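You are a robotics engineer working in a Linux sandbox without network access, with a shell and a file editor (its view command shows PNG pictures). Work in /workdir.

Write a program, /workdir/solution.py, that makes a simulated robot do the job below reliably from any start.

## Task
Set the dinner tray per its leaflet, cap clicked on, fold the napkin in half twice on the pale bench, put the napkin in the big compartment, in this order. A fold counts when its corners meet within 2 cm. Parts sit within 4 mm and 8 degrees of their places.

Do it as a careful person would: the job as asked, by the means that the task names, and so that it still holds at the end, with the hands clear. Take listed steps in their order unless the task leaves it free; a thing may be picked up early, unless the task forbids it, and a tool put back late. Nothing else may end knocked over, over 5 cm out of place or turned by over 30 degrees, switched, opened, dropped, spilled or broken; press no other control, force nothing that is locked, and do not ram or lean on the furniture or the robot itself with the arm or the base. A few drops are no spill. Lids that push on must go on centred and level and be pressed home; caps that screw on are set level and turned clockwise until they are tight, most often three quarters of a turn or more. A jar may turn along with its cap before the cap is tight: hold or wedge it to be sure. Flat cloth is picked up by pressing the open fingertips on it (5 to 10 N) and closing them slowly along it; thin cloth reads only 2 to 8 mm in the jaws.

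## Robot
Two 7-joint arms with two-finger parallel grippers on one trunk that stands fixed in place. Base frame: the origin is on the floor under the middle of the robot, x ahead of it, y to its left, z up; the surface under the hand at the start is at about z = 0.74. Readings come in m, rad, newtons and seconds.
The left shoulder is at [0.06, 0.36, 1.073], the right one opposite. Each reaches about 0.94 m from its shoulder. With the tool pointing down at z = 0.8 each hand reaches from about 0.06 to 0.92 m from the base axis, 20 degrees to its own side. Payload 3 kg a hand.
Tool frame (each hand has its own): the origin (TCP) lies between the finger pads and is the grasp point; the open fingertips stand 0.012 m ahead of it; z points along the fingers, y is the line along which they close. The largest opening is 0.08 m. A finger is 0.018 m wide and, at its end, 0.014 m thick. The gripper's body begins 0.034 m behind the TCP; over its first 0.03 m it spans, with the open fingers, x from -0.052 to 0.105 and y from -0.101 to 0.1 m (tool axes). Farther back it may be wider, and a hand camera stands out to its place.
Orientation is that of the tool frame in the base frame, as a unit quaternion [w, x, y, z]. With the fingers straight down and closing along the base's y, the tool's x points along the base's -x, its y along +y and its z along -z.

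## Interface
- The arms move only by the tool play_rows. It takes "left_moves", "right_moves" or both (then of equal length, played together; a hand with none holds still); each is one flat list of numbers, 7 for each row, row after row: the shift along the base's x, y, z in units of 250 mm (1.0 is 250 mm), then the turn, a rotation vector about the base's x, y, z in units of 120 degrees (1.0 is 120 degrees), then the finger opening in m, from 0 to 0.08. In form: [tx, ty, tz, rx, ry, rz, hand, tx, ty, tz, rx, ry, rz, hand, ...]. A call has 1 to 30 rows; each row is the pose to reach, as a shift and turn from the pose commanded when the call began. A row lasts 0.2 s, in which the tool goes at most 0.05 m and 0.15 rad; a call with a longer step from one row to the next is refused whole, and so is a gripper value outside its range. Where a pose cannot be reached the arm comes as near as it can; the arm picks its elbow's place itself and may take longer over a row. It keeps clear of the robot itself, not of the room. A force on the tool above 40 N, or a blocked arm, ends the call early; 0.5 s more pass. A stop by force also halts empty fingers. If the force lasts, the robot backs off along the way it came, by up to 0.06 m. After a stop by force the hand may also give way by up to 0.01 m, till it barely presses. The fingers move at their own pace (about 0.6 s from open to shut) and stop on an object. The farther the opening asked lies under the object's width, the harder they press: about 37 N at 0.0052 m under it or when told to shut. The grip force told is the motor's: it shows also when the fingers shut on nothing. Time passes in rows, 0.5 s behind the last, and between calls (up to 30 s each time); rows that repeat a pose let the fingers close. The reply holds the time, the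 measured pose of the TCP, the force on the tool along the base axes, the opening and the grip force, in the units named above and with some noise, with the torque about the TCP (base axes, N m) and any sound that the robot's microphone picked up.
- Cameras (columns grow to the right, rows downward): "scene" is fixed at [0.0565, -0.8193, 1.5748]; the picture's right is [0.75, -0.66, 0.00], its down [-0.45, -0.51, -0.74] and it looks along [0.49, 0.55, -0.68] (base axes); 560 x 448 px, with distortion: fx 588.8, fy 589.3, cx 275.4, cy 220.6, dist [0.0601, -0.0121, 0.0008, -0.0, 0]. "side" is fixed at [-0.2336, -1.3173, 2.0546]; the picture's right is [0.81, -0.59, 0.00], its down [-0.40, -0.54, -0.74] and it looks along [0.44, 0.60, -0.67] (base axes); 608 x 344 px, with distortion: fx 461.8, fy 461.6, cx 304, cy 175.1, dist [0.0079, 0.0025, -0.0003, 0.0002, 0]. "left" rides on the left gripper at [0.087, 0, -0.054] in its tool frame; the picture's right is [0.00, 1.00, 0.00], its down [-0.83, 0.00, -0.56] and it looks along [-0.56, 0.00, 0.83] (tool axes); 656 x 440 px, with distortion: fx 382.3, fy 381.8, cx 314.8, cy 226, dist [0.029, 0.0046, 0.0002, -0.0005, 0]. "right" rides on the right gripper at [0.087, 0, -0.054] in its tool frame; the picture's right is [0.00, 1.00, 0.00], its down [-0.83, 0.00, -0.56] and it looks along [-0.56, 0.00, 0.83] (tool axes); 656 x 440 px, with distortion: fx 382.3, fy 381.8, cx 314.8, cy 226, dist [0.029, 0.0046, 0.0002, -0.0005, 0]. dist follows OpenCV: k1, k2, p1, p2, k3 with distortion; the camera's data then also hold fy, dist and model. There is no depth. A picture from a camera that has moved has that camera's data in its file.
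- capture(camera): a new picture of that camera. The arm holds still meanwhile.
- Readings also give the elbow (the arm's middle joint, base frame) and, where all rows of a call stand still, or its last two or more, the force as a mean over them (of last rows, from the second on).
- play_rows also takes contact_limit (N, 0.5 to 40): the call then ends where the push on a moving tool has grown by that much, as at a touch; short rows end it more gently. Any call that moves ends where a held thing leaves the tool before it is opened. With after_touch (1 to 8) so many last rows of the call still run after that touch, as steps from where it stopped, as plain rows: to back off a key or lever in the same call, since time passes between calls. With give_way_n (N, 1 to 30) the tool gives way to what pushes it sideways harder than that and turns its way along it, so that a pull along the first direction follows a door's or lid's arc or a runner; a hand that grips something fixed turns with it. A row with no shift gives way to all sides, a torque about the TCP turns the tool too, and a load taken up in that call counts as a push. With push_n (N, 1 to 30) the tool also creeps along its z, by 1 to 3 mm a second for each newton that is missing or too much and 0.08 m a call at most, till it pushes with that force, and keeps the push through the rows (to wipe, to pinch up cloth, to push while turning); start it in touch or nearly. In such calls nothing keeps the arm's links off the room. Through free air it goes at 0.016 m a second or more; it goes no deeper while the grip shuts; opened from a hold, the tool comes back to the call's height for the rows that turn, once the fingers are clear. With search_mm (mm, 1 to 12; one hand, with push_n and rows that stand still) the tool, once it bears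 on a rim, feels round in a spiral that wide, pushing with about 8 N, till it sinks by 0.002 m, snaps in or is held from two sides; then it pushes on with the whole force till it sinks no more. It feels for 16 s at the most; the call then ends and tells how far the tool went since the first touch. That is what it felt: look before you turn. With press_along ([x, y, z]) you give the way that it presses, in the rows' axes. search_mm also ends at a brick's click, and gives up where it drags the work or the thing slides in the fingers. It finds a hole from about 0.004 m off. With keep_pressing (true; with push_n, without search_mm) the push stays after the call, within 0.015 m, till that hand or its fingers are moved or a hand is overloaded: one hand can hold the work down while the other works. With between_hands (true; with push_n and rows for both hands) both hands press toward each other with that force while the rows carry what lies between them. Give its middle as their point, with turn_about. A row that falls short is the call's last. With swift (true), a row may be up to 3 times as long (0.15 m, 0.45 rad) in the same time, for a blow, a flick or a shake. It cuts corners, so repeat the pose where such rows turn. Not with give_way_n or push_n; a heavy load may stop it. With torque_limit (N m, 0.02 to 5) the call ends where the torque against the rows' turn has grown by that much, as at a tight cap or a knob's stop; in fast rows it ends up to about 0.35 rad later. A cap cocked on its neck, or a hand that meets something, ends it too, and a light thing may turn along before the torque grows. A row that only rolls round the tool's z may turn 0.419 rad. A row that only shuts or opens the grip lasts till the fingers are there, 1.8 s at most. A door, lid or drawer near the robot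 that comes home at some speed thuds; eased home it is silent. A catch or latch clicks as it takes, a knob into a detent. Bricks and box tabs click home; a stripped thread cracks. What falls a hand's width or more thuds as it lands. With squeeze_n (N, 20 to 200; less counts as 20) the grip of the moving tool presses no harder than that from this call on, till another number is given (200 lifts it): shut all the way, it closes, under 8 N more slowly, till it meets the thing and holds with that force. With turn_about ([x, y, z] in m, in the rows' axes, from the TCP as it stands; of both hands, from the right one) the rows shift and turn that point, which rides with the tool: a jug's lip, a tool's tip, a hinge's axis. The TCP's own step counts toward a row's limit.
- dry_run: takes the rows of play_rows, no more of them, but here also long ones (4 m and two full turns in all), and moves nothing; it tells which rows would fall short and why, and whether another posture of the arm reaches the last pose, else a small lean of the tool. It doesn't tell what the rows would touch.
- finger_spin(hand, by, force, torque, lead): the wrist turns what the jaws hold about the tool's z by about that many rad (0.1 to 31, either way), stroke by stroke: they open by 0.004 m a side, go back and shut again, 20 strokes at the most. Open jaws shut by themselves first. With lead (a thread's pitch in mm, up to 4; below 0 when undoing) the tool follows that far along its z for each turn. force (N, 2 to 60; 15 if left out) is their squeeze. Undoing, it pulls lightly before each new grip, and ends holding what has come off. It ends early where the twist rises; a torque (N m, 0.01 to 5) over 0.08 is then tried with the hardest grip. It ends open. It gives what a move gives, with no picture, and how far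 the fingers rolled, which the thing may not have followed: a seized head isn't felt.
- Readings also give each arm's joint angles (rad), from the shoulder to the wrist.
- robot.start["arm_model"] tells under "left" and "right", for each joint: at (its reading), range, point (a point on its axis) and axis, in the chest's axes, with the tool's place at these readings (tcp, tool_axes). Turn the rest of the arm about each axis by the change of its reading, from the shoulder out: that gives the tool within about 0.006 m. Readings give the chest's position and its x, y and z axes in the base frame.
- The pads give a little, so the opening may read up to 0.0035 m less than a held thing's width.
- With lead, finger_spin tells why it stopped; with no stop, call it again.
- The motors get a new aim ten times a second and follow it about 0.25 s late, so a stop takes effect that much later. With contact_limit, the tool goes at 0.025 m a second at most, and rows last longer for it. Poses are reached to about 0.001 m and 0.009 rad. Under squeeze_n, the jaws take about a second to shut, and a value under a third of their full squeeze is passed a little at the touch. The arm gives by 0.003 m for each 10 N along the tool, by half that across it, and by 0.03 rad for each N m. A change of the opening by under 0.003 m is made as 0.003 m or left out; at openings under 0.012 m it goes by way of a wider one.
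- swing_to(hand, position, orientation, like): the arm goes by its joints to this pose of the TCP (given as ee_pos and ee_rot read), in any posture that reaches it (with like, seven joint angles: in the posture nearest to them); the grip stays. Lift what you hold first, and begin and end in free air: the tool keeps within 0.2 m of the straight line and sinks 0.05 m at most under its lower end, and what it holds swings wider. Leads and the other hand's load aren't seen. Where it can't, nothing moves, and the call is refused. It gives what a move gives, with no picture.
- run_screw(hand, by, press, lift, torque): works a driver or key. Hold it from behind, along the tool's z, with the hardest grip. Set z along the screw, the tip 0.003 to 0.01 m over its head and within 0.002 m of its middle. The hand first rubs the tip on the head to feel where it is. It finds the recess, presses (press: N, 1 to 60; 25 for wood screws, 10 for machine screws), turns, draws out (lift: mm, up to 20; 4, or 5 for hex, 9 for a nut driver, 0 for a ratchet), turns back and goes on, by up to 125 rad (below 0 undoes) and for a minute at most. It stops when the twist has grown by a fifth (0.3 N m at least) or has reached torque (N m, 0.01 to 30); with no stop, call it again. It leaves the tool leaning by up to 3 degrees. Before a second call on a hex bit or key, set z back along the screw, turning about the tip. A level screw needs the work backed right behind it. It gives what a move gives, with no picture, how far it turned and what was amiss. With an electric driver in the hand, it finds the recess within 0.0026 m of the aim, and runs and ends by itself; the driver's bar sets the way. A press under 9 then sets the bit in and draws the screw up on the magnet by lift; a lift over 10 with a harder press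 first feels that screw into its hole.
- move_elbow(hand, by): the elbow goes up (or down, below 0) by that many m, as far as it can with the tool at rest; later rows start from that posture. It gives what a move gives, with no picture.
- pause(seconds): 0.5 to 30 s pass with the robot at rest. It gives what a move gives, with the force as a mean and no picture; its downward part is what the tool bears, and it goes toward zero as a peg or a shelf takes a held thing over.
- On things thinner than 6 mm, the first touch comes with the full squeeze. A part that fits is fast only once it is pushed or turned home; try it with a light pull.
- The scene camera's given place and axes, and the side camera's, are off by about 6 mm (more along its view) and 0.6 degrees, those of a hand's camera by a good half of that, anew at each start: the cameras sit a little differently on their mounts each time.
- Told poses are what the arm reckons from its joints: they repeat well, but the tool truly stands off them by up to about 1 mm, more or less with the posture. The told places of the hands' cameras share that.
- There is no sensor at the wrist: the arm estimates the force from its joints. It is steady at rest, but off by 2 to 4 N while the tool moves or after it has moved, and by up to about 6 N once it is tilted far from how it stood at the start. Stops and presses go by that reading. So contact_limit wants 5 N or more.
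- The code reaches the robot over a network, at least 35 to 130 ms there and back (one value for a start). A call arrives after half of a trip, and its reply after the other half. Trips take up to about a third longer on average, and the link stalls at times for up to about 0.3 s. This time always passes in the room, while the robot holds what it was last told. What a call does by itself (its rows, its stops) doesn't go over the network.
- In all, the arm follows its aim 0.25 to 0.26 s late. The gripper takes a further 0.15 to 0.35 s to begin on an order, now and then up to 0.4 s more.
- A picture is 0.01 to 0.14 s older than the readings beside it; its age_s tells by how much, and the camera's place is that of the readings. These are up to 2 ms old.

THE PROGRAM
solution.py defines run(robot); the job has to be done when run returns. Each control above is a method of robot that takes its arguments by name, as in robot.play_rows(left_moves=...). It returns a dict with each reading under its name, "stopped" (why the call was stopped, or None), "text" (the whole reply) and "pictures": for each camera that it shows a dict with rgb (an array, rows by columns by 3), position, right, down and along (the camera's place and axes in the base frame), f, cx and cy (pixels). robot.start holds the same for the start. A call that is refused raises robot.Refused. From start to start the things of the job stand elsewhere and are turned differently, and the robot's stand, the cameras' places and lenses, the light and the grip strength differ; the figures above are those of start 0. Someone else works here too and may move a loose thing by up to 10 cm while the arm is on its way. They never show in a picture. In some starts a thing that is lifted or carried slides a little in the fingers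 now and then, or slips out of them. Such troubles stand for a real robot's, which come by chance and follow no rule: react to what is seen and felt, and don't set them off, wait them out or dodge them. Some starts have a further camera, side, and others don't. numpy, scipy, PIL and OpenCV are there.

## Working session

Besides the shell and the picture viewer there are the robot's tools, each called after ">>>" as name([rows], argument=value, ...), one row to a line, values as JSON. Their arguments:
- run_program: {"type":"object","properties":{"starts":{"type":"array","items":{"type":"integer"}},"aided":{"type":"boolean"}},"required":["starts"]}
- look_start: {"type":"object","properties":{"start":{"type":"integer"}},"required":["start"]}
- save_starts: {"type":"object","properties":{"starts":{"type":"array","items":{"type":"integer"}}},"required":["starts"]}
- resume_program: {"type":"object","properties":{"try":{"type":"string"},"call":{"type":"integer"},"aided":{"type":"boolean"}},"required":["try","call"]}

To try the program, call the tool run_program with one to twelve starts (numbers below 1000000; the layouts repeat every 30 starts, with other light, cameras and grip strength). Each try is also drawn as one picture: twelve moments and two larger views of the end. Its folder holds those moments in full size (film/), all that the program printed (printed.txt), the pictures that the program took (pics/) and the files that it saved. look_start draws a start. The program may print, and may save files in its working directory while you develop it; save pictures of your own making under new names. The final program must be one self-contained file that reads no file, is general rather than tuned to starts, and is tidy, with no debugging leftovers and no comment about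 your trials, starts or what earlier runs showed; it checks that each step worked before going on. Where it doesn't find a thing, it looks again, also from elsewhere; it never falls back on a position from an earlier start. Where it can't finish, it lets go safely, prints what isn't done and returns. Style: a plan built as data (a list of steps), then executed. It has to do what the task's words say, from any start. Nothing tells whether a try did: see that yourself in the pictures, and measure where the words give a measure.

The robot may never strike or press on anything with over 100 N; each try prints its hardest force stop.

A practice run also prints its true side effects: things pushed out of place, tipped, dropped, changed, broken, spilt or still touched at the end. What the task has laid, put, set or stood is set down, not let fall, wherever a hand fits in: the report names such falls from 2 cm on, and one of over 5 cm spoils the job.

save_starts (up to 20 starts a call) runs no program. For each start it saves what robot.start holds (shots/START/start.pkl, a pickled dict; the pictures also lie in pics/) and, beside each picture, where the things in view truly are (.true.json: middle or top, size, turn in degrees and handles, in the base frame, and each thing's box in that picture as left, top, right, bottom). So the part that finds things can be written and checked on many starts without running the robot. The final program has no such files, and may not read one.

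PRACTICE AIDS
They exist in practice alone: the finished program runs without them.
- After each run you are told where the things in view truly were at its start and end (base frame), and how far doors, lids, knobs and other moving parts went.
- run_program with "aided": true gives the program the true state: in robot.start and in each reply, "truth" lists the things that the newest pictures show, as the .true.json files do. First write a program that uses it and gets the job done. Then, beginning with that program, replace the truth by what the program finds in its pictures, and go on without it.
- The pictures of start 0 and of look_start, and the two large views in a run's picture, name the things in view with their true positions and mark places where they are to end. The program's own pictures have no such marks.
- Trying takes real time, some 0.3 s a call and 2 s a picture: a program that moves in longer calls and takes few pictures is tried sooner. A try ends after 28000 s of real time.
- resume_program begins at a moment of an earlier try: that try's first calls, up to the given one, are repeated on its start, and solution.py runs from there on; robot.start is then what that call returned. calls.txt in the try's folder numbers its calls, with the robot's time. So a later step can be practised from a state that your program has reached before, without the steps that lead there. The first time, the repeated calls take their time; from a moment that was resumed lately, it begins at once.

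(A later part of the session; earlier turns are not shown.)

>>> run_program(starts=[312,313,314,315,316,317,318,319,320,321,322,323], aided=false)

```text
start 312: the program ran to its end; ended at 823 s after 317 calls; force stops 0; side effects: none; picture: runs/120_start312/film.png
truly, at the start (base frame, m): tea cup middle [0.441, 0.177, 0.78], turned -93.0 degrees; dipping dish middle [0.438, 0.095, 0.757], turned -93.0 degrees; vinegar flask middle [0.434, 0.019, 0.779], turned -93.0 degrees; tea cup lid middle [0.517, 0.133, 0.758], turned -93.0 degrees; walnut chopstick middle [0.349, 0.101, 0.759], turned -93.0 degrees; walnut chopstick middle [0.383, 0.1, 0.759], turned -93.0 degrees; flask cap middle [0.513, 0.044, 0.754], turned -93.0 degrees; napkin middle [0.672, 0.265, 0.757], its own corners [[0.613, 0.327, 0.741], [0.594, 0.187, 0.741], [0.751, 0.199, 0.741], [0.734, 0.344, 0.741]], 25% lying open; pale bench top [0.696, -0.25, 0.74], turned -90.0 degrees; big compartment top [0.576, -0.525, 0.745], turned -90.0 degrees; dinner tray leaflet middle [0.748, -0.129, 0.873], turned -89.0 degrees; grey prep tray middle [0.441, 0.097, 0.748], turned -93.0 degrees; bamboo peg middle [0.553, 0.525, 0.791], turned -90.0 degrees; bamboo peg middle [0.509, 0.525, 0.791], turned -90.0 degrees; bamboo peg middle [0.597, 0.525, 0.791], turned -90.0 degrees; dinner tray middle [0.521, -0.525, 0.748], turned -90.0 degrees
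truly, at the end (base frame, m): tea cup middle [0.428, -0.449, 0.781], turned -93.0 degrees; dipping dish middle [0.429, -0.525, 0.758], turned 172.0 degrees; vinegar flask middle [0.43, -0.599, 0.78], turned -93.0 degrees; tea cup lid middle [0.428, -0.449, 0.825], turned -95.0 degrees; walnut chopstick middle [0.367, -0.525, 0.757], turned -90.0 degrees; walnut chopstick middle [0.379, -0.525, 0.757], turned -90.0 degrees; flask cap middle [0.43, -0.599, 0.816], turned -146.0 degrees; napkin middle [0.578, -0.531, 0.75], its own corners [[0.503, -0.452, 0.746], [0.508, -0.459, 0.746], [0.506, -0.451, 0.754], [0.502, -0.448, 0.754]], 27% lying open; pale bench top [0.696, -0.25, 0.74], turned -90.0 degrees; big compartment top [0.577, -0.525, 0.745], turned -90.0 degrees; dinner tray middle [0.522, -0.525, 0.748], turned -90.0 degrees; bamboo peg middle [0.465, 0.525, 0.791], turned -90.0 degrees; bamboo peg middle [0.509, 0.525, 0.791], turned -90.0 degrees; bamboo peg middle [0.465, 0.57, 0.791], turned -90.0 degrees; bamboo peg middle [0.553, 0.525, 0.791], turned -90.0 degrees; bamboo peg middle [0.509, 0.57, 0.791], turned -90.0 degrees
stand the dipping dish in its well: stopped in row 5 (right hand): the held thing left the tool; the commanded pose is now the measured one
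click the cap on the flask: stopped in row 4 (right hand): the held thing left the tool; the commanded pose is now the measured one
The job is done.

start 313: the program ran to its end; ended at 713 s after 267 calls; force stops 0; side effects: none; picture: runs/120_start313/film.png
truly, at the start (base frame, m): tea cup middle [0.452, 0.189, 0.78], turned -95.0 degrees; dipping dish middle [0.445, 0.107, 0.757], turned -95.0 degrees; vinegar flask middle [0.438, 0.031, 0.779], turned -95.0 degrees; tea cup lid middle [0.526, 0.142, 0.758], turned -95.0 degrees; walnut chopstick middle [0.356, 0.117, 0.759], turned -95.0 degrees; walnut chopstick middle [0.39, 0.114, 0.759], turned -95.0 degrees; flask cap middle [0.518, 0.052, 0.754], turned -95.0 degrees; napkin middle [0.672, 0.264, 0.757], its own corners [[0.613, 0.327, 0.741], [0.594, 0.187, 0.741], [0.751, 0.198, 0.741], [0.734, 0.344, 0.741]], 25% lying open; pale bench top [0.696, -0.25, 0.74], turned -90.0 degrees; big compartment top [0.576, -0.525, 0.745], turned -90.0 degrees; bamboo peg middle [0.597, 0.525, 0.791], turned -90.0 degrees; bamboo peg middle [0.553, 0.525, 0.791], turned -90.0 degrees; bamboo peg middle [0.509, 0.525, 0.791], turned -90.0 degrees; chopstick cup middle [0.686, 0.548, 0.79], turned -90.0 degrees; bamboo peg middle [0.597, 0.57, 0.791], turned -90.0 degrees; dinner tray leaflet middle [0.849, -0.197, 0.873], turned -102.0 degrees
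truly, at the end (base frame, m): tea cup middle [0.429, -0.45, 0.781], turned -96.0 degrees; dipping dish middle [0.429, -0.525, 0.758], turned -131.0 degrees; vinegar flask middle [0.43, -0.6, 0.78], turned -96.0 degrees; tea cup lid middle [0.429, -0.45, 0.825], turned -95.0 degrees; walnut chopstick middle [0.369, -0.526, 0.757], turned -90.0 degrees; walnut chopstick middle [0.38, -0.524, 0.757], turned -90.0 degrees; flask cap middle [0.43, -0.6, 0.816], turned -156.0 degrees; napkin middle [0.577, -0.526, 0.749], its own corners [[0.508, -0.441, 0.746], [0.516, -0.444, 0.746], [0.511, -0.444, 0.756], [0.508, -0.439, 0.756]], 27% lying open; pale bench top [0.696, -0.25, 0.74], turned -90.0 degrees; big compartment top [0.577, -0.525, 0.745], turned -90.0 degrees; dinner tray middle [0.522, -0.525, 0.748], turned -90.0 degrees; bamboo peg middle [0.465, 0.525, 0.791], turned -90.0 degrees; bamboo peg middle [0.509, 0.525, 0.791], turned -90.0 degrees; bamboo peg middle [0.465, 0.57, 0.791], turned -90.0 degrees; bamboo peg middle [0.553, 0.525, 0.791], turned -90.0 degrees; bamboo peg middle [0.509, 0.57, 0.791], turned -90.0 degrees
The job is done.

start 314: the program ran to its end; ended at 810 s after 308 calls; force stops 0; side effects: none; picture: runs/120_start314/film.png
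truly, at the start (base frame, m): tea cup middle [0.455, 0.173, 0.78], turned -91.0 degrees; dipping dish middle [0.453, 0.091, 0.757], turned -91.0 degrees; vinegar flask middle [0.451, 0.015, 0.779], turned -91.0 degrees; tea cup lid middle [0.532, 0.131, 0.758], turned -91.0 degrees; walnut chopstick middle [0.364, 0.095, 0.759], turned -91.0 degrees; walnut chopstick middle [0.398, 0.094, 0.759], turned -91.0 degrees; flask cap middle [0.53, 0.041, 0.754], turned -91.0 degrees; napkin middle [0.672, 0.265, 0.757], its own corners [[0.613, 0.327, 0.741], [0.594, 0.187, 0.741], [0.751, 0.199, 0.741], [0.734, 0.344, 0.741]], 25% lying open; pale bench top [0.696, -0.25, 0.74], turned -90.0 degrees; big compartment top [0.576, -0.525, 0.745], turned -90.0 degrees; bamboo peg middle [0.597, 0.525, 0.791], turned -90.0 degrees; bamboo peg middle [0.553, 0.525, 0.791], turned -90.0 degrees; bamboo peg middle [0.509, 0.525, 0.791], turned -90.0 degrees; chopstick cup middle [0.686, 0.548, 0.79], turned -90.0 degrees; bamboo peg middle [0.597, 0.57, 0.791], turned -90.0 degrees; bamboo peg middle [0.465, 0.525, 0.791], turned -90.0 degrees
truly, at the end (base frame, m): tea cup middle [0.429, -0.449, 0.781], turned -91.0 degrees; dipping dish middle [0.428, -0.525, 0.758], turned -162.0 degrees; vinegar flask middle [0.429, -0.601, 0.78], turned -91.0 degrees; tea cup lid middle [0.429, -0.45, 0.825], turned -92.0 degrees; walnut chopstick middle [0.366, -0.525, 0.757], turned -90.0 degrees; walnut chopstick middle [0.381, -0.525, 0.757], turned -90.0 degrees; flask cap middle [0.429, -0.601, 0.816], turned -27.0 degrees; napkin middle [0.581, -0.53, 0.75], its own corners [[0.51, -0.443, 0.748], [0.515, -0.444, 0.747], [0.508, -0.458, 0.756], [0.504, -0.455, 0.747]],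 27% lying open; pale bench top [0.696, -0.25, 0.74], turned -90.0 degrees; big compartment top [0.576, -0.525, 0.745], turned -90.0 degrees; dinner tray middle [0.521, -0.525, 0.748], turned -90.0 degrees; dinner tray leaflet middle [0.82, -0.353, 0.873], turned -93.0 degrees; bamboo peg middle [0.465, 0.525, 0.791], turned -90.0 degrees; bamboo peg middle [0.509, 0.525, 0.791], turned -90.0 degrees; bamboo peg middle [0.465, 0.57, 0.791], turned -90.0 degrees; bamboo peg middle [0.553, 0.525, 0.791], turned -90.0 degrees
The job is done.

start 315: the program ran to its end; ended at 659 s after 259 calls; force stops 0; side effects: none; picture: runs/120_start315/film.png
truly, at the start (base frame, m): tea cup middle [0.445, 0.176, 0.78], turned -92.0 degrees; dipping dish middle [0.442, 0.094, 0.757], turned -92.0 degrees; vinegar flask middle [0.439, 0.019, 0.779], turned -92.0 degrees; tea cup lid middle [0.522, 0.133, 0.758], turned -92.0 degrees; walnut chopstick middle [0.353, 0.1, 0.759], turned -92.0 degrees; walnut chopstick middle [0.387, 0.099, 0.759], turned -92.0 degrees; flask cap middle [0.518, 0.043, 0.754], turned -92.0 degrees; napkin middle [0.672, 0.265, 0.757], its own corners [[0.613, 0.327, 0.741], [0.594, 0.187, 0.741], [0.751, 0.199, 0.741], [0.734, 0.344, 0.741]], 25% lying open; pale bench top [0.696, -0.25, 0.74], turned -90.0 degrees; big compartment top [0.576, -0.525, 0.745], turned -90.0 degrees; dinner tray leaflet middle [0.828, -0.206, 0.873], turned -87.0 degrees; bamboo peg middle [0.597, 0.525, 0.791], turned -90.0 degrees; bamboo peg middle [0.553, 0.525, 0.791], turned -90.0 degrees; bamboo peg middle [0.509, 0.525, 0.791], turned -90.0 degrees; chopstick cup middle [0.686, 0.548, 0.79], turned -90.0 degrees; bamboo peg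 middle [0.597, 0.57, 0.791], turned -90.0 degrees
truly, at the end (base frame, m): tea cup middle [0.429, -0.45, 0.781], turned -93.0 degrees; dipping dish middle [0.429, -0.525, 0.758], turned -52.0 degrees; vinegar flask middle [0.427, -0.6, 0.78], turned -92.0 degrees; tea cup lid middle [0.429, -0.45, 0.825], turned -93.0 degrees; walnut chopstick middle [0.368, -0.524, 0.757], turned -90.0 degrees; walnut chopstick middle [0.379, -0.525, 0.757], turned -90.0 degrees; flask cap middle [0.427, -0.6, 0.816], turned -158.0 degrees; napkin middle [0.576, -0.531, 0.749], its own corners [[0.509, -0.442, 0.746], [0.515, -0.446, 0.746], [0.505, -0.456, 0.751], [0.498, -0.452, 0.752]], 27% lying open; pale bench top [0.696, -0.25, 0.74], turned -90.0 degrees; big compartment top [0.576, -0.525, 0.745], turned -90.0 degrees; dinner tray middle [0.521, -0.525, 0.748], turned -90.0 degrees; bamboo peg middle [0.465, 0.525, 0.791], turned -90.0 degrees; bamboo peg middle [0.509, 0.525, 0.791], turned -90.0 degrees; bamboo peg middle [0.465, 0.57, 0.791], turned -90.0 degrees; bamboo peg middle [0.553, 0.525, 0.791], turned -90.0 degrees; bamboo peg middle [0.509, 0.57, 0.791], turned -90.0 degrees
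The job is done.

start 316: the program ran to its end; ended at 680 s after 262 calls; force stops 0; side effects: none; picture: runs/120_start316/film.png
truly, at the start (base frame, m): tea cup middle [0.453, 0.2, 0.78], turned -95.0 degrees; dipping dish middle [0.446, 0.118, 0.757], turned -95.0 degrees; vinegar flask middle [0.44, 0.042, 0.779], turned -95.0 degrees; tea cup lid middle [0.528, 0.154, 0.758], turned -95.0 degrees; walnut chopstick middle [0.358, 0.127, 0.759], turned -95.0 degrees; walnut chopstick middle [0.392, 0.124, 0.759], turned -95.0 degrees; flask cap middle [0.52, 0.064, 0.754], turned -95.0 degrees; napkin middle [0.672, 0.265, 0.757], its own corners [[0.613, 0.327, 0.741], [0.594, 0.187, 0.741], [0.751, 0.199, 0.741], [0.734, 0.344, 0.741]], 25% lying open; pale bench top [0.696, -0.25, 0.74], turned -90.0 degrees; big compartment top [0.576, -0.525, 0.745], turned -90.0 degrees; grey prep tray middle [0.45, 0.12, 0.748], turned -95.0 degrees; bamboo peg middle [0.509, 0.525, 0.791], turned -90.0 degrees; bamboo peg middle [0.553, 0.525, 0.791], turned -90.0 degrees; bamboo peg middle [0.465, 0.525, 0.791], turned -90.0 degrees; bamboo peg middle [0.597, 0.525, 0.791], turned -90.0 degrees; bamboo peg middle [0.509, 0.57, 0.791], turned -90.0 degrees
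truly, at the end (base frame, m): tea cup middle [0.427, -0.45, 0.781], turned -94.0 degrees; dipping dish middle [0.428, -0.525, 0.758], turned -132.0 degrees; vinegar flask middle [0.428, -0.601, 0.78], turned -95.0 degrees; tea cup lid middle [0.428, -0.45, 0.825], turned -94.0 degrees; walnut chopstick middle [0.366, -0.525, 0.757], turned -90.0 degrees; walnut chopstick middle [0.376, -0.525, 0.757], turned -90.0 degrees; flask cap middle [0.428, -0.601, 0.816], turned -160.0 degrees; napkin middle [0.575, -0.528, 0.751], its own corners [[0.497, -0.452, 0.749], [0.502, -0.455, 0.748], [0.498, -0.459, 0.757], [0.492, -0.456, 0.758]], 26% lying open; pale bench top [0.696, -0.25, 0.74], turned -90.0 degrees; big compartment top [0.576, -0.525, 0.745], turned -90.0 degrees; dinner tray middle [0.521, -0.525, 0.748], turned -90.0 degrees; bamboo peg middle [0.465, 0.525, 0.791], turned -90.0 degrees; bamboo peg middle [0.509, 0.525, 0.791], turned -90.0 degrees; bamboo peg middle [0.465, 0.57, 0.791], turned -90.0 degrees; bamboo peg middle [0.553, 0.525, 0.791], turned -90.0 degrees; dinner tray leaflet middle [0.867, -0.318, 0.873], turned -89.0 degrees
The job is done.

start 317: the program ran to its end; ended at 792 s after 314 calls; force stops 0; side effects: none; picture: runs/120_start317/film.png
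truly, at the start (base frame, m): tea cup middle [0.431, 0.167, 0.78], turned -90.0 degrees; dipping dish middle [0.432, 0.085, 0.757], turned -90.0 degrees; vinegar flask middle [0.432, 0.009, 0.779], turned -90.0 degrees; tea cup lid middle [0.509, 0.127, 0.758], turned -90.0 degrees; walnut chopstick middle [0.343, 0.086, 0.759], turned -90.0 degrees; walnut chopstick middle [0.377, 0.086, 0.759], turned -90.0 degrees; flask cap middle [0.51, 0.037, 0.754], turned -90.0 degrees; napkin middle [0.672, 0.265, 0.757], its own corners [[0.613, 0.327, 0.741], [0.594, 0.187, 0.741], [0.751, 0.199, 0.741], [0.734, 0.344, 0.741]], 25% lying open; pale bench top [0.696, -0.25, 0.74], turned -90.0 degrees; big compartment top [0.576, -0.525, 0.745], turned -90.0 degrees; dinner tray leaflet middle [0.77, -0.17, 0.873], turned -93.0 degrees; dinner tray middle [0.521, -0.525, 0.748], turned -90.0 degrees; bamboo peg middle [0.597, 0.525, 0.791], turned -90.0 degrees; bamboo peg middle [0.553, 0.525, 0.791], turned -90.0 degrees; bamboo peg middle [0.509, 0.525, 0.791], turned -90.0 degrees; grey prep tray middle [0.435, 0.087, 0.748], turned -90.0 degrees
truly, at the end (base frame, m): tea cup middle [0.429, -0.45, 0.781], turned -90.0 degrees; dipping dish middle [0.428, -0.524, 0.758], turned -49.0 degrees; vinegar flask middle [0.429, -0.601, 0.78], turned -90.0 degrees; tea cup lid middle [0.43, -0.45, 0.825], turned -86.0 degrees; walnut chopstick middle [0.365, -0.525, 0.757], turned -90.0 degrees; walnut chopstick middle [0.378, -0.524, 0.757], turned -90.0 degrees; flask cap middle [0.429, -0.601, 0.816], turned -17.0 degrees; napkin middle [0.579, -0.524, 0.749], its own corners [[0.508, -0.437, 0.75], [0.517, -0.442, 0.748], [0.503, -0.455, 0.754], [0.499, -0.449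, 0.754]], 28% lying open; pale bench top [0.696, -0.25, 0.74], turned -90.0 degrees; big compartment top [0.576, -0.525, 0.745], turned -90.0 degrees; dinner tray middle [0.521, -0.525, 0.748], turned -90.0 degrees; chopstick cup middle [0.686, 0.548, 0.79], turned -90.0 degrees; dinner tray leaflet middle [0.77, -0.17, 0.873], turned -93.0 degrees
The job is done.

start 318: the program ran to its end; ended at 708 s after 283 calls; force stops 0; side effects: none; picture: runs/120_start318/film.png
truly, at the start (base frame, m): tea cup middle [0.45, 0.169, 0.78], turned -96.0 degrees; dipping dish middle [0.442, 0.087, 0.757], turned -96.0 degrees; vinegar flask middle [0.434, 0.011, 0.779], turned -96.0 degrees; tea cup lid middle [0.524, 0.121, 0.758], turned -96.0 degrees; walnut chopstick middle [0.354, 0.098, 0.759], turned -96.0 degrees; walnut chopstick middle [0.388, 0.095, 0.759], turned -96.0 degrees; flask cap middle [0.515, 0.031, 0.754], turned -96.0 degrees; napkin middle [0.672, 0.265, 0.757], its own corners [[0.613, 0.327, 0.741], [0.594, 0.187, 0.741], [0.751, 0.199, 0.741], [0.734, 0.344, 0.741]], 25% lying open; pale bench top [0.696, -0.25, 0.74], turned -90.0 degrees; big compartment top [0.576, -0.525, 0.745], turned -90.0 degrees; dinner tray leaflet middle [0.81, -0.287, 0.873], turned -89.0 degrees; grey prep tray middle [0.445, 0.089, 0.748], turned -96.0 degrees; bamboo peg middle [0.465, 0.525, 0.791], turned -90.0 degrees; bamboo peg middle [0.509, 0.525, 0.791], turned -90.0 degrees; bamboo peg middle [0.553, 0.525, 0.791], turned -90.0 degrees; bamboo peg middle [0.597, 0.525, 0.791], turned -90.0 degrees
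truly, at the end (base frame, m): tea cup middle [0.427, -0.451, 0.781], turned -96.0 degrees; dipping dish middle [0.428, -0.525, 0.758], turned -131.0 degrees; vinegar flask middle [0.427, -0.598, 0.78], turned -56.0 degrees; tea cup lid middle [0.427, -0.451, 0.825], turned -96.0 degrees; walnut chopstick middle [0.365, -0.525, 0.757], turned -90.0 degrees; walnut chopstick middle [0.377, -0.525, 0.757], turned -90.0 degrees; flask cap middle [0.427, -0.598, 0.816], turned -161.0 degrees; napkin middle [0.57, -0.531, 0.75], its own corners [[0.492, -0.458, 0.746], [0.498, -0.46, 0.746], [0.496, -0.453, 0.757], [0.491, -0.452, 0.755]], 27% lying open; pale bench top [0.696, -0.25, 0.74], turned -90.0 degrees; big compartment top [0.576, -0.525, 0.745], turned -90.0 degrees; dinner tray middle [0.521, -0.525, 0.748], turned -90.0 degrees; bamboo peg middle [0.509, 0.525, 0.791], turned -90.0 degrees; dinner tray leaflet middle [0.81, -0.287, 0.873], turned -89.0 degrees; bamboo peg middle [0.553, 0.525, 0.791], turned -90.0 degrees; bamboo peg middle [0.597, 0.525, 0.791], turned -90.0 degrees; bamboo peg middle [0.597, 0.57, 0.791], turned -90.0 degrees
stand the vinegar flask in its well: the fingers missed the vinegar flask
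The job is done.

start 319: the program ran to its end; ended at 701 s after 258 calls; force stops 0; side effects: none; picture: runs/120_start319/film.png
truly, at the start (base frame, m): tea cup middle [0.458, 0.182, 0.78], turned -92.0 degrees; dipping dish middle [0.455, 0.1, 0.757], turned -92.0 degrees; vinegar flask middle [0.452, 0.024, 0.779], turned -92.0 degrees; tea cup lid middle [0.534, 0.139, 0.758], turned -92.0 degrees; walnut chopstick middle [0.366, 0.105, 0.759], turned -92.0 degrees; walnut chopstick middle [0.4, 0.104, 0.759], turned -92.0 degrees; flask cap middle [0.531, 0.049, 0.754], turned -92.0 degrees; napkin middle [0.672, 0.264, 0.757], its own corners [[0.613, 0.327, 0.741], [0.594, 0.187, 0.741], [0.751, 0.198, 0.741], [0.734, 0.344, 0.741]], 25% lying open; pale bench top [0.696, -0.25, 0.74], turned -90.0 degrees; big compartment top [0.576, -0.525, 0.745], turned -90.0 degrees; grey prep tray middle [0.458, 0.102, 0.748], turned -92.0 degrees; bamboo peg middle [0.465, 0.525, 0.791], turned -90.0 degrees; bamboo peg middle [0.509, 0.525, 0.791], turned -90.0 degrees; bamboo peg middle [0.553, 0.525, 0.791], turned -90.0 degrees; bamboo peg middle [0.597, 0.525, 0.791], turned -90.0 degrees; dinner tray leaflet middle [0.872, -0.262, 0.873], turned -102.0 degrees
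truly, at the end (base frame, m): tea cup middle [0.428, -0.45, 0.781], turned -93.0 degrees; dipping dish middle [0.428, -0.525, 0.758], turned -127.0 degrees; vinegar flask middle [0.429, -0.6, 0.78], turned -91.0 degrees; tea cup lid middle [0.428, -0.45, 0.825], turned -92.0 degrees; walnut chopstick middle [0.366, -0.525, 0.757], turned -90.0 degrees; walnut chopstick middle [0.378, -0.524, 0.757], turned -89.0 degrees; flask cap middle [0.429, -0.6, 0.816], turned -85.0 degrees; napkin middle [0.572, -0.529, 0.751], its own corners [[0.491, -0.454, 0.747], [0.498, -0.45, 0.748], [0.497, -0.463, 0.756], [0.493, -0.455, 0.755]], 26% lying open; pale bench top [0.696, -0.25, 0.74], turned -90.0 degrees; big compartment top [0.576, -0.525, 0.745], turned -90.0 degrees; dinner tray middle [0.521, -0.525, 0.748], turned -90.0 degrees; bamboo peg middle [0.465, 0.525, 0.791], turned -90.0 degrees; bamboo peg middle [0.509, 0.525, 0.791], turned -90.0 degrees; bamboo peg middle [0.465, 0.57, 0.791], turned -90.0 degrees; bamboo peg middle [0.553, 0.525, 0.791], turned -90.0 degrees; bamboo peg middle [0.509, 0.57, 0.791], turned -90.0 degrees
The job is done.

start 320: the program ran to its end; ended at 742 s after 298 calls; force stops 0; side effects: none; picture: runs/120_start320/film.png
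truly, at the start (base frame, m): tea cup middle [0.495, 0.222, 0.78], turned -86.0 degrees; dipping dish middle [0.5, 0.14, 0.757], turned -86.0 degrees; vinegar flask middle [0.505, 0.064, 0.779], turned -86.0 degrees; tea cup lid middle [0.576, 0.187, 0.758], turned -86.0 degrees; walnut chopstick middle [0.411, 0.137, 0.759], turned -86.0 degrees; walnut chopstick middle [0.445, 0.139, 0.759], turned -86.0 degrees; flask cap middle [0.581, 0.097, 0.754], turned -86.0 degrees; napkin middle [0.722, 0.315, 0.757], its own corners [[0.663, 0.377, 0.741], [0.644, 0.237, 0.741], [0.801, 0.249, 0.741], [0.784, 0.394, 0.741]], 25% lying open; pale bench top [0.746, -0.2, 0.74], turned -90.0 degrees; big compartment top [0.626, -0.475, 0.745], turned -90.0 degrees; grey prep tray middle [0.503, 0.142, 0.748], turned -86.0 degrees; dinner tray middle [0.571, -0.475, 0.748], turned -90.0 degrees; dinner tray leaflet middle [0.927, -0.195, 0.873], turned -108.0 degrees; bamboo peg middle [0.559, 0.575, 0.791], turned -90.0 degrees; bamboo peg middle [0.515, 0.575, 0.791], turned -90.0 degrees; bamboo peg middle [0.603, 0.575, 0.791], turned -90.0 degrees
truly, at the end (base frame, m): tea cup middle [0.477, -0.399, 0.781], turned -83.0 degrees; dipping dish middle [0.479, -0.474, 0.758], turned -48.0 degrees; vinegar flask middle [0.479, -0.551, 0.78], turned -86.0 degrees; tea cup lid middle [0.477, -0.399, 0.825], turned -86.0 degrees; walnut chopstick middle [0.418, -0.475, 0.757], turned -90.0 degrees; walnut chopstick middle [0.43, -0.474, 0.757], turned -90.0 degrees; flask cap middle [0.479, -0.551, 0.816], turned -27.0 degrees; napkin middle [0.624, -0.47, 0.749], its own corners [[0.547, -0.39, 0.747], [0.556, -0.39, 0.747], [0.546, -0.399, 0.755], [0.544, -0.395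, 0.754]], 27% lying open; pale bench top [0.746, -0.2, 0.74], turned -90.0 degrees; big compartment top [0.626, -0.475, 0.745], turned -90.0 degrees; dinner tray middle [0.571, -0.475, 0.748], turned -90.0 degrees; bamboo peg middle [0.515, 0.575, 0.791], turned -90.0 degrees; bamboo peg middle [0.559, 0.575, 0.791], turned -90.0 degrees; bamboo peg middle [0.515, 0.62, 0.791], turned -90.0 degrees; bamboo peg middle [0.603, 0.575, 0.791], turned -90.0 degrees; bamboo peg middle [0.559, 0.62, 0.791], turned -90.0 degrees
put the lid on the cup: the tea cup lid does not go into its seat
lay the first chopstick in the slot: stopped in row 16 (right hand): the held thing left the tool; the commanded pose is now the measured one
The job is done.

start 321: the program ran to its end; ended at 738 s after 282 calls; force stops 1, the hardest at 40 N; side effects: none; picture: runs/120_start321/film.png
truly, at the start (base frame, m): tea cup middle [0.455, 0.18, 0.78], turned -96.0 degrees; dipping dish middle [0.447, 0.098, 0.757], turned -96.0 degrees; vinegar flask middle [0.438, 0.023, 0.779], turned -96.0 degrees; tea cup lid middle [0.529, 0.131, 0.758], turned -96.0 degrees; walnut chopstick middle [0.358, 0.11, 0.759], turned -96.0 degrees; walnut chopstick middle [0.392, 0.106, 0.759], turned -96.0 degrees; flask cap middle [0.519, 0.042, 0.754], turned -96.0 degrees; napkin middle [0.672, 0.264, 0.757], its own corners [[0.613, 0.327, 0.741], [0.594, 0.187, 0.741], [0.751, 0.198, 0.741], [0.734, 0.344, 0.741]], 25% lying open; pale bench top [0.696, -0.25, 0.74], turned -90.0 degrees; big compartment top [0.576, -0.525, 0.745], turned -90.0 degrees; grey prep tray middle [0.45, 0.1, 0.748], turned -96.0 degrees; dinner tray leaflet middle [0.814, -0.276,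 0.873], turned -89.0 degrees; bamboo peg middle [0.509, 0.525, 0.791], turned -90.0 degrees; bamboo peg middle [0.465, 0.525, 0.791], turned -90.0 degrees; bamboo peg middle [0.553, 0.525, 0.791], turned -90.0 degrees; bamboo peg middle [0.597, 0.525, 0.791], turned -90.0 degrees
truly, at the end (base frame, m): tea cup middle [0.429, -0.449, 0.781], turned -97.0 degrees; dipping dish middle [0.429, -0.525, 0.758], turned -132.0 degrees; vinegar flask middle [0.427, -0.601, 0.78], turned -97.0 degrees; tea cup lid middle [0.429, -0.448, 0.825], turned -97.0 degrees; walnut chopstick middle [0.367, -0.523, 0.757], turned -90.0 degrees; walnut chopstick middle [0.379, -0.525, 0.757], turned -90.0 degrees; flask cap middle [0.427, -0.601, 0.816], turned -160.0 degrees; napkin middle [0.58, -0.527, 0.749], its own corners [[0.506, -0.442, 0.751], [0.513, -0.443, 0.748], [0.509, -0.455, 0.754], [0.507, -0.448, 0.755]], 26% lying open; pale bench top [0.696, -0.25, 0.74], turned -90.0 degrees; big compartment top [0.576, -0.525, 0.745], turned -90.0 degrees; dinner tray middle [0.521, -0.525, 0.748], turned -90.0 degrees; bamboo peg middle [0.465, 0.525, 0.791], turned -90.0 degrees; bamboo peg middle [0.509, 0.525, 0.791], turned -90.0 degrees; bamboo peg middle [0.465, 0.57, 0.791], turned -90.0 degrees; bamboo peg middle [0.553, 0.525, 0.791], turned -90.0 degrees; bamboo peg middle [0.509, 0.57, 0.791], turned -90.0 degrees
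The job is done.

start 322: the program ran to its end; ended at 659 s after 256 calls; force stops 0; side effects: none; picture: runs/120_start322/film.png
truly, at the start (base frame, m): tea cup middle [0.436, 0.184, 0.78], turned -90.0 degrees; dipping dish middle [0.435, 0.102, 0.757], turned -90.0 degrees; vinegar flask middle [0.434, 0.026, 0.779], turned -90.0 degrees; tea cup lid middle [0.513, 0.144, 0.758], turned -90.0 degrees; walnut chopstick middle [0.346, 0.105, 0.759], turned -90.0 degrees; walnut chopstick middle [0.38, 0.105, 0.759], turned -90.0 degrees; flask cap middle [0.513, 0.054, 0.754], turned -90.0 degrees; napkin middle [0.672, 0.264, 0.757], its own corners [[0.613, 0.327, 0.741], [0.594, 0.187, 0.741], [0.751, 0.198, 0.741], [0.734, 0.344, 0.741]], 25% lying open; pale bench top [0.696, -0.25, 0.74], turned -90.0 degrees; big compartment top [0.576, -0.525, 0.745], turned -90.0 degrees; bamboo peg middle [0.553, 0.525, 0.791], turned -90.0 degrees; bamboo peg middle [0.597, 0.525, 0.791], turned -90.0 degrees; bamboo peg middle [0.509, 0.525, 0.791], turned -90.0 degrees; dinner tray leaflet middle [0.881, -0.319, 0.873], turned -82.0 degrees; bamboo peg middle [0.465, 0.525, 0.791], turned -90.0 degrees; grey prep tray middle [0.438, 0.104, 0.748], turned -90.0 degrees
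truly, at the end (base frame, m): tea cup middle [0.431, -0.45, 0.781], turned -91.0 degrees; dipping dish middle [0.431, -0.526, 0.758], turned -50.0 degrees; vinegar flask middle [0.432, -0.6, 0.78], turned -93.0 degrees; tea cup lid middle [0.431, -0.45, 0.825], turned -94.0 degrees; walnut chopstick middle [0.372, -0.525, 0.757], turned -89.0 degrees; walnut chopstick middle [0.382, -0.526, 0.757], turned -90.0 degrees; flask cap middle [0.432, -0.6, 0.816], turned -25.0 degrees; napkin middle [0.582, -0.523, 0.751], its own corners [[0.512, -0.435, 0.748], [0.519, -0.438, 0.747], [0.51, -0.45, 0.754], [0.508, -0.444, 0.753]], 26% lying open; pale bench top [0.696, -0.25, 0.74], turned -90.0 degrees; big compartment top [0.579, -0.525, 0.745], turned -90.0 degrees; dinner tray middle [0.524, -0.525, 0.748], turned -90.0 degrees; dinner tray leaflet middle [0.881, -0.319, 0.873], turned -82.0 degrees
The job is done.

start 323: the program ran to its end; ended at 646 s after 258 calls; force stops 0; side effects: none; picture: runs/120_start323/film.png
truly, at the start (base frame, m): tea cup middle [0.437, 0.182, 0.78], turned -88.0 degrees; dipping dish middle [0.44, 0.1, 0.757], turned -88.0 degrees; vinegar flask middle [0.442, 0.024, 0.779], turned -88.0 degrees; tea cup lid middle [0.516, 0.144, 0.758], turned -88.0 degrees; walnut chopstick middle [0.351, 0.099, 0.759], turned -88.0 degrees; walnut chopstick middle [0.385, 0.1, 0.759], turned -88.0 degrees; flask cap middle [0.519, 0.054, 0.754], turned -88.0 degrees; napkin middle [0.672, 0.265, 0.757], its own corners [[0.613, 0.327, 0.741], [0.594, 0.187, 0.741], [0.751, 0.199, 0.741], [0.734, 0.344, 0.741]], 25% lying open; pale bench top [0.696, -0.25, 0.74], turned -90.0 degrees; big compartment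 top [0.576, -0.525, 0.745], turned -90.0 degrees; grey prep tray middle [0.443, 0.102, 0.748], turned -88.0 degrees; bamboo peg middle [0.553, 0.525, 0.791], turned -90.0 degrees; bamboo peg middle [0.509, 0.525, 0.791], turned -90.0 degrees; bamboo peg middle [0.597, 0.525, 0.791], turned -90.0 degrees; bamboo peg middle [0.465, 0.525, 0.791], turned -90.0 degrees; dinner tray middle [0.521, -0.525, 0.748], turned -90.0 degrees
truly, at the end (base frame, m): tea cup middle [0.428, -0.451, 0.781], turned -88.0 degrees; dipping dish middle [0.428, -0.525, 0.758], turned -46.0 degrees; vinegar flask middle [0.429, -0.6, 0.78], turned -87.0 degrees; tea cup lid middle [0.427, -0.451, 0.825], turned -89.0 degrees; walnut chopstick middle [0.366, -0.525, 0.757], turned -90.0 degrees; walnut chopstick middle [0.378, -0.526, 0.757], turned -90.0 degrees; flask cap middle [0.429, -0.6, 0.816], turned -18.0 degrees; napkin middle [0.576, -0.52, 0.75], its own corners [[0.506, -0.433, 0.747], [0.509, -0.438, 0.746], [0.507, -0.444, 0.756], [0.496, -0.443, 0.751]], 27% lying open; pale bench top [0.696, -0.25, 0.74], turned -90.0 degrees; big compartment top [0.576, -0.525, 0.745], turned -90.0 degrees; dinner tray middle [0.521, -0.526, 0.748], turned -90.0 degrees; bamboo peg middle [0.465, 0.525, 0.791], turned -90.0 degrees; bamboo peg middle [0.509, 0.525, 0.791], turned -90.0 degrees; bamboo peg middle [0.465, 0.57, 0.791], turned -90.0 degrees; bamboo peg middle [0.553, 0.525, 0.791], turned -90.0 degrees; bamboo peg middle [0.509, 0.57, 0.791], turned -90.0 degrees
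The job is done.
```

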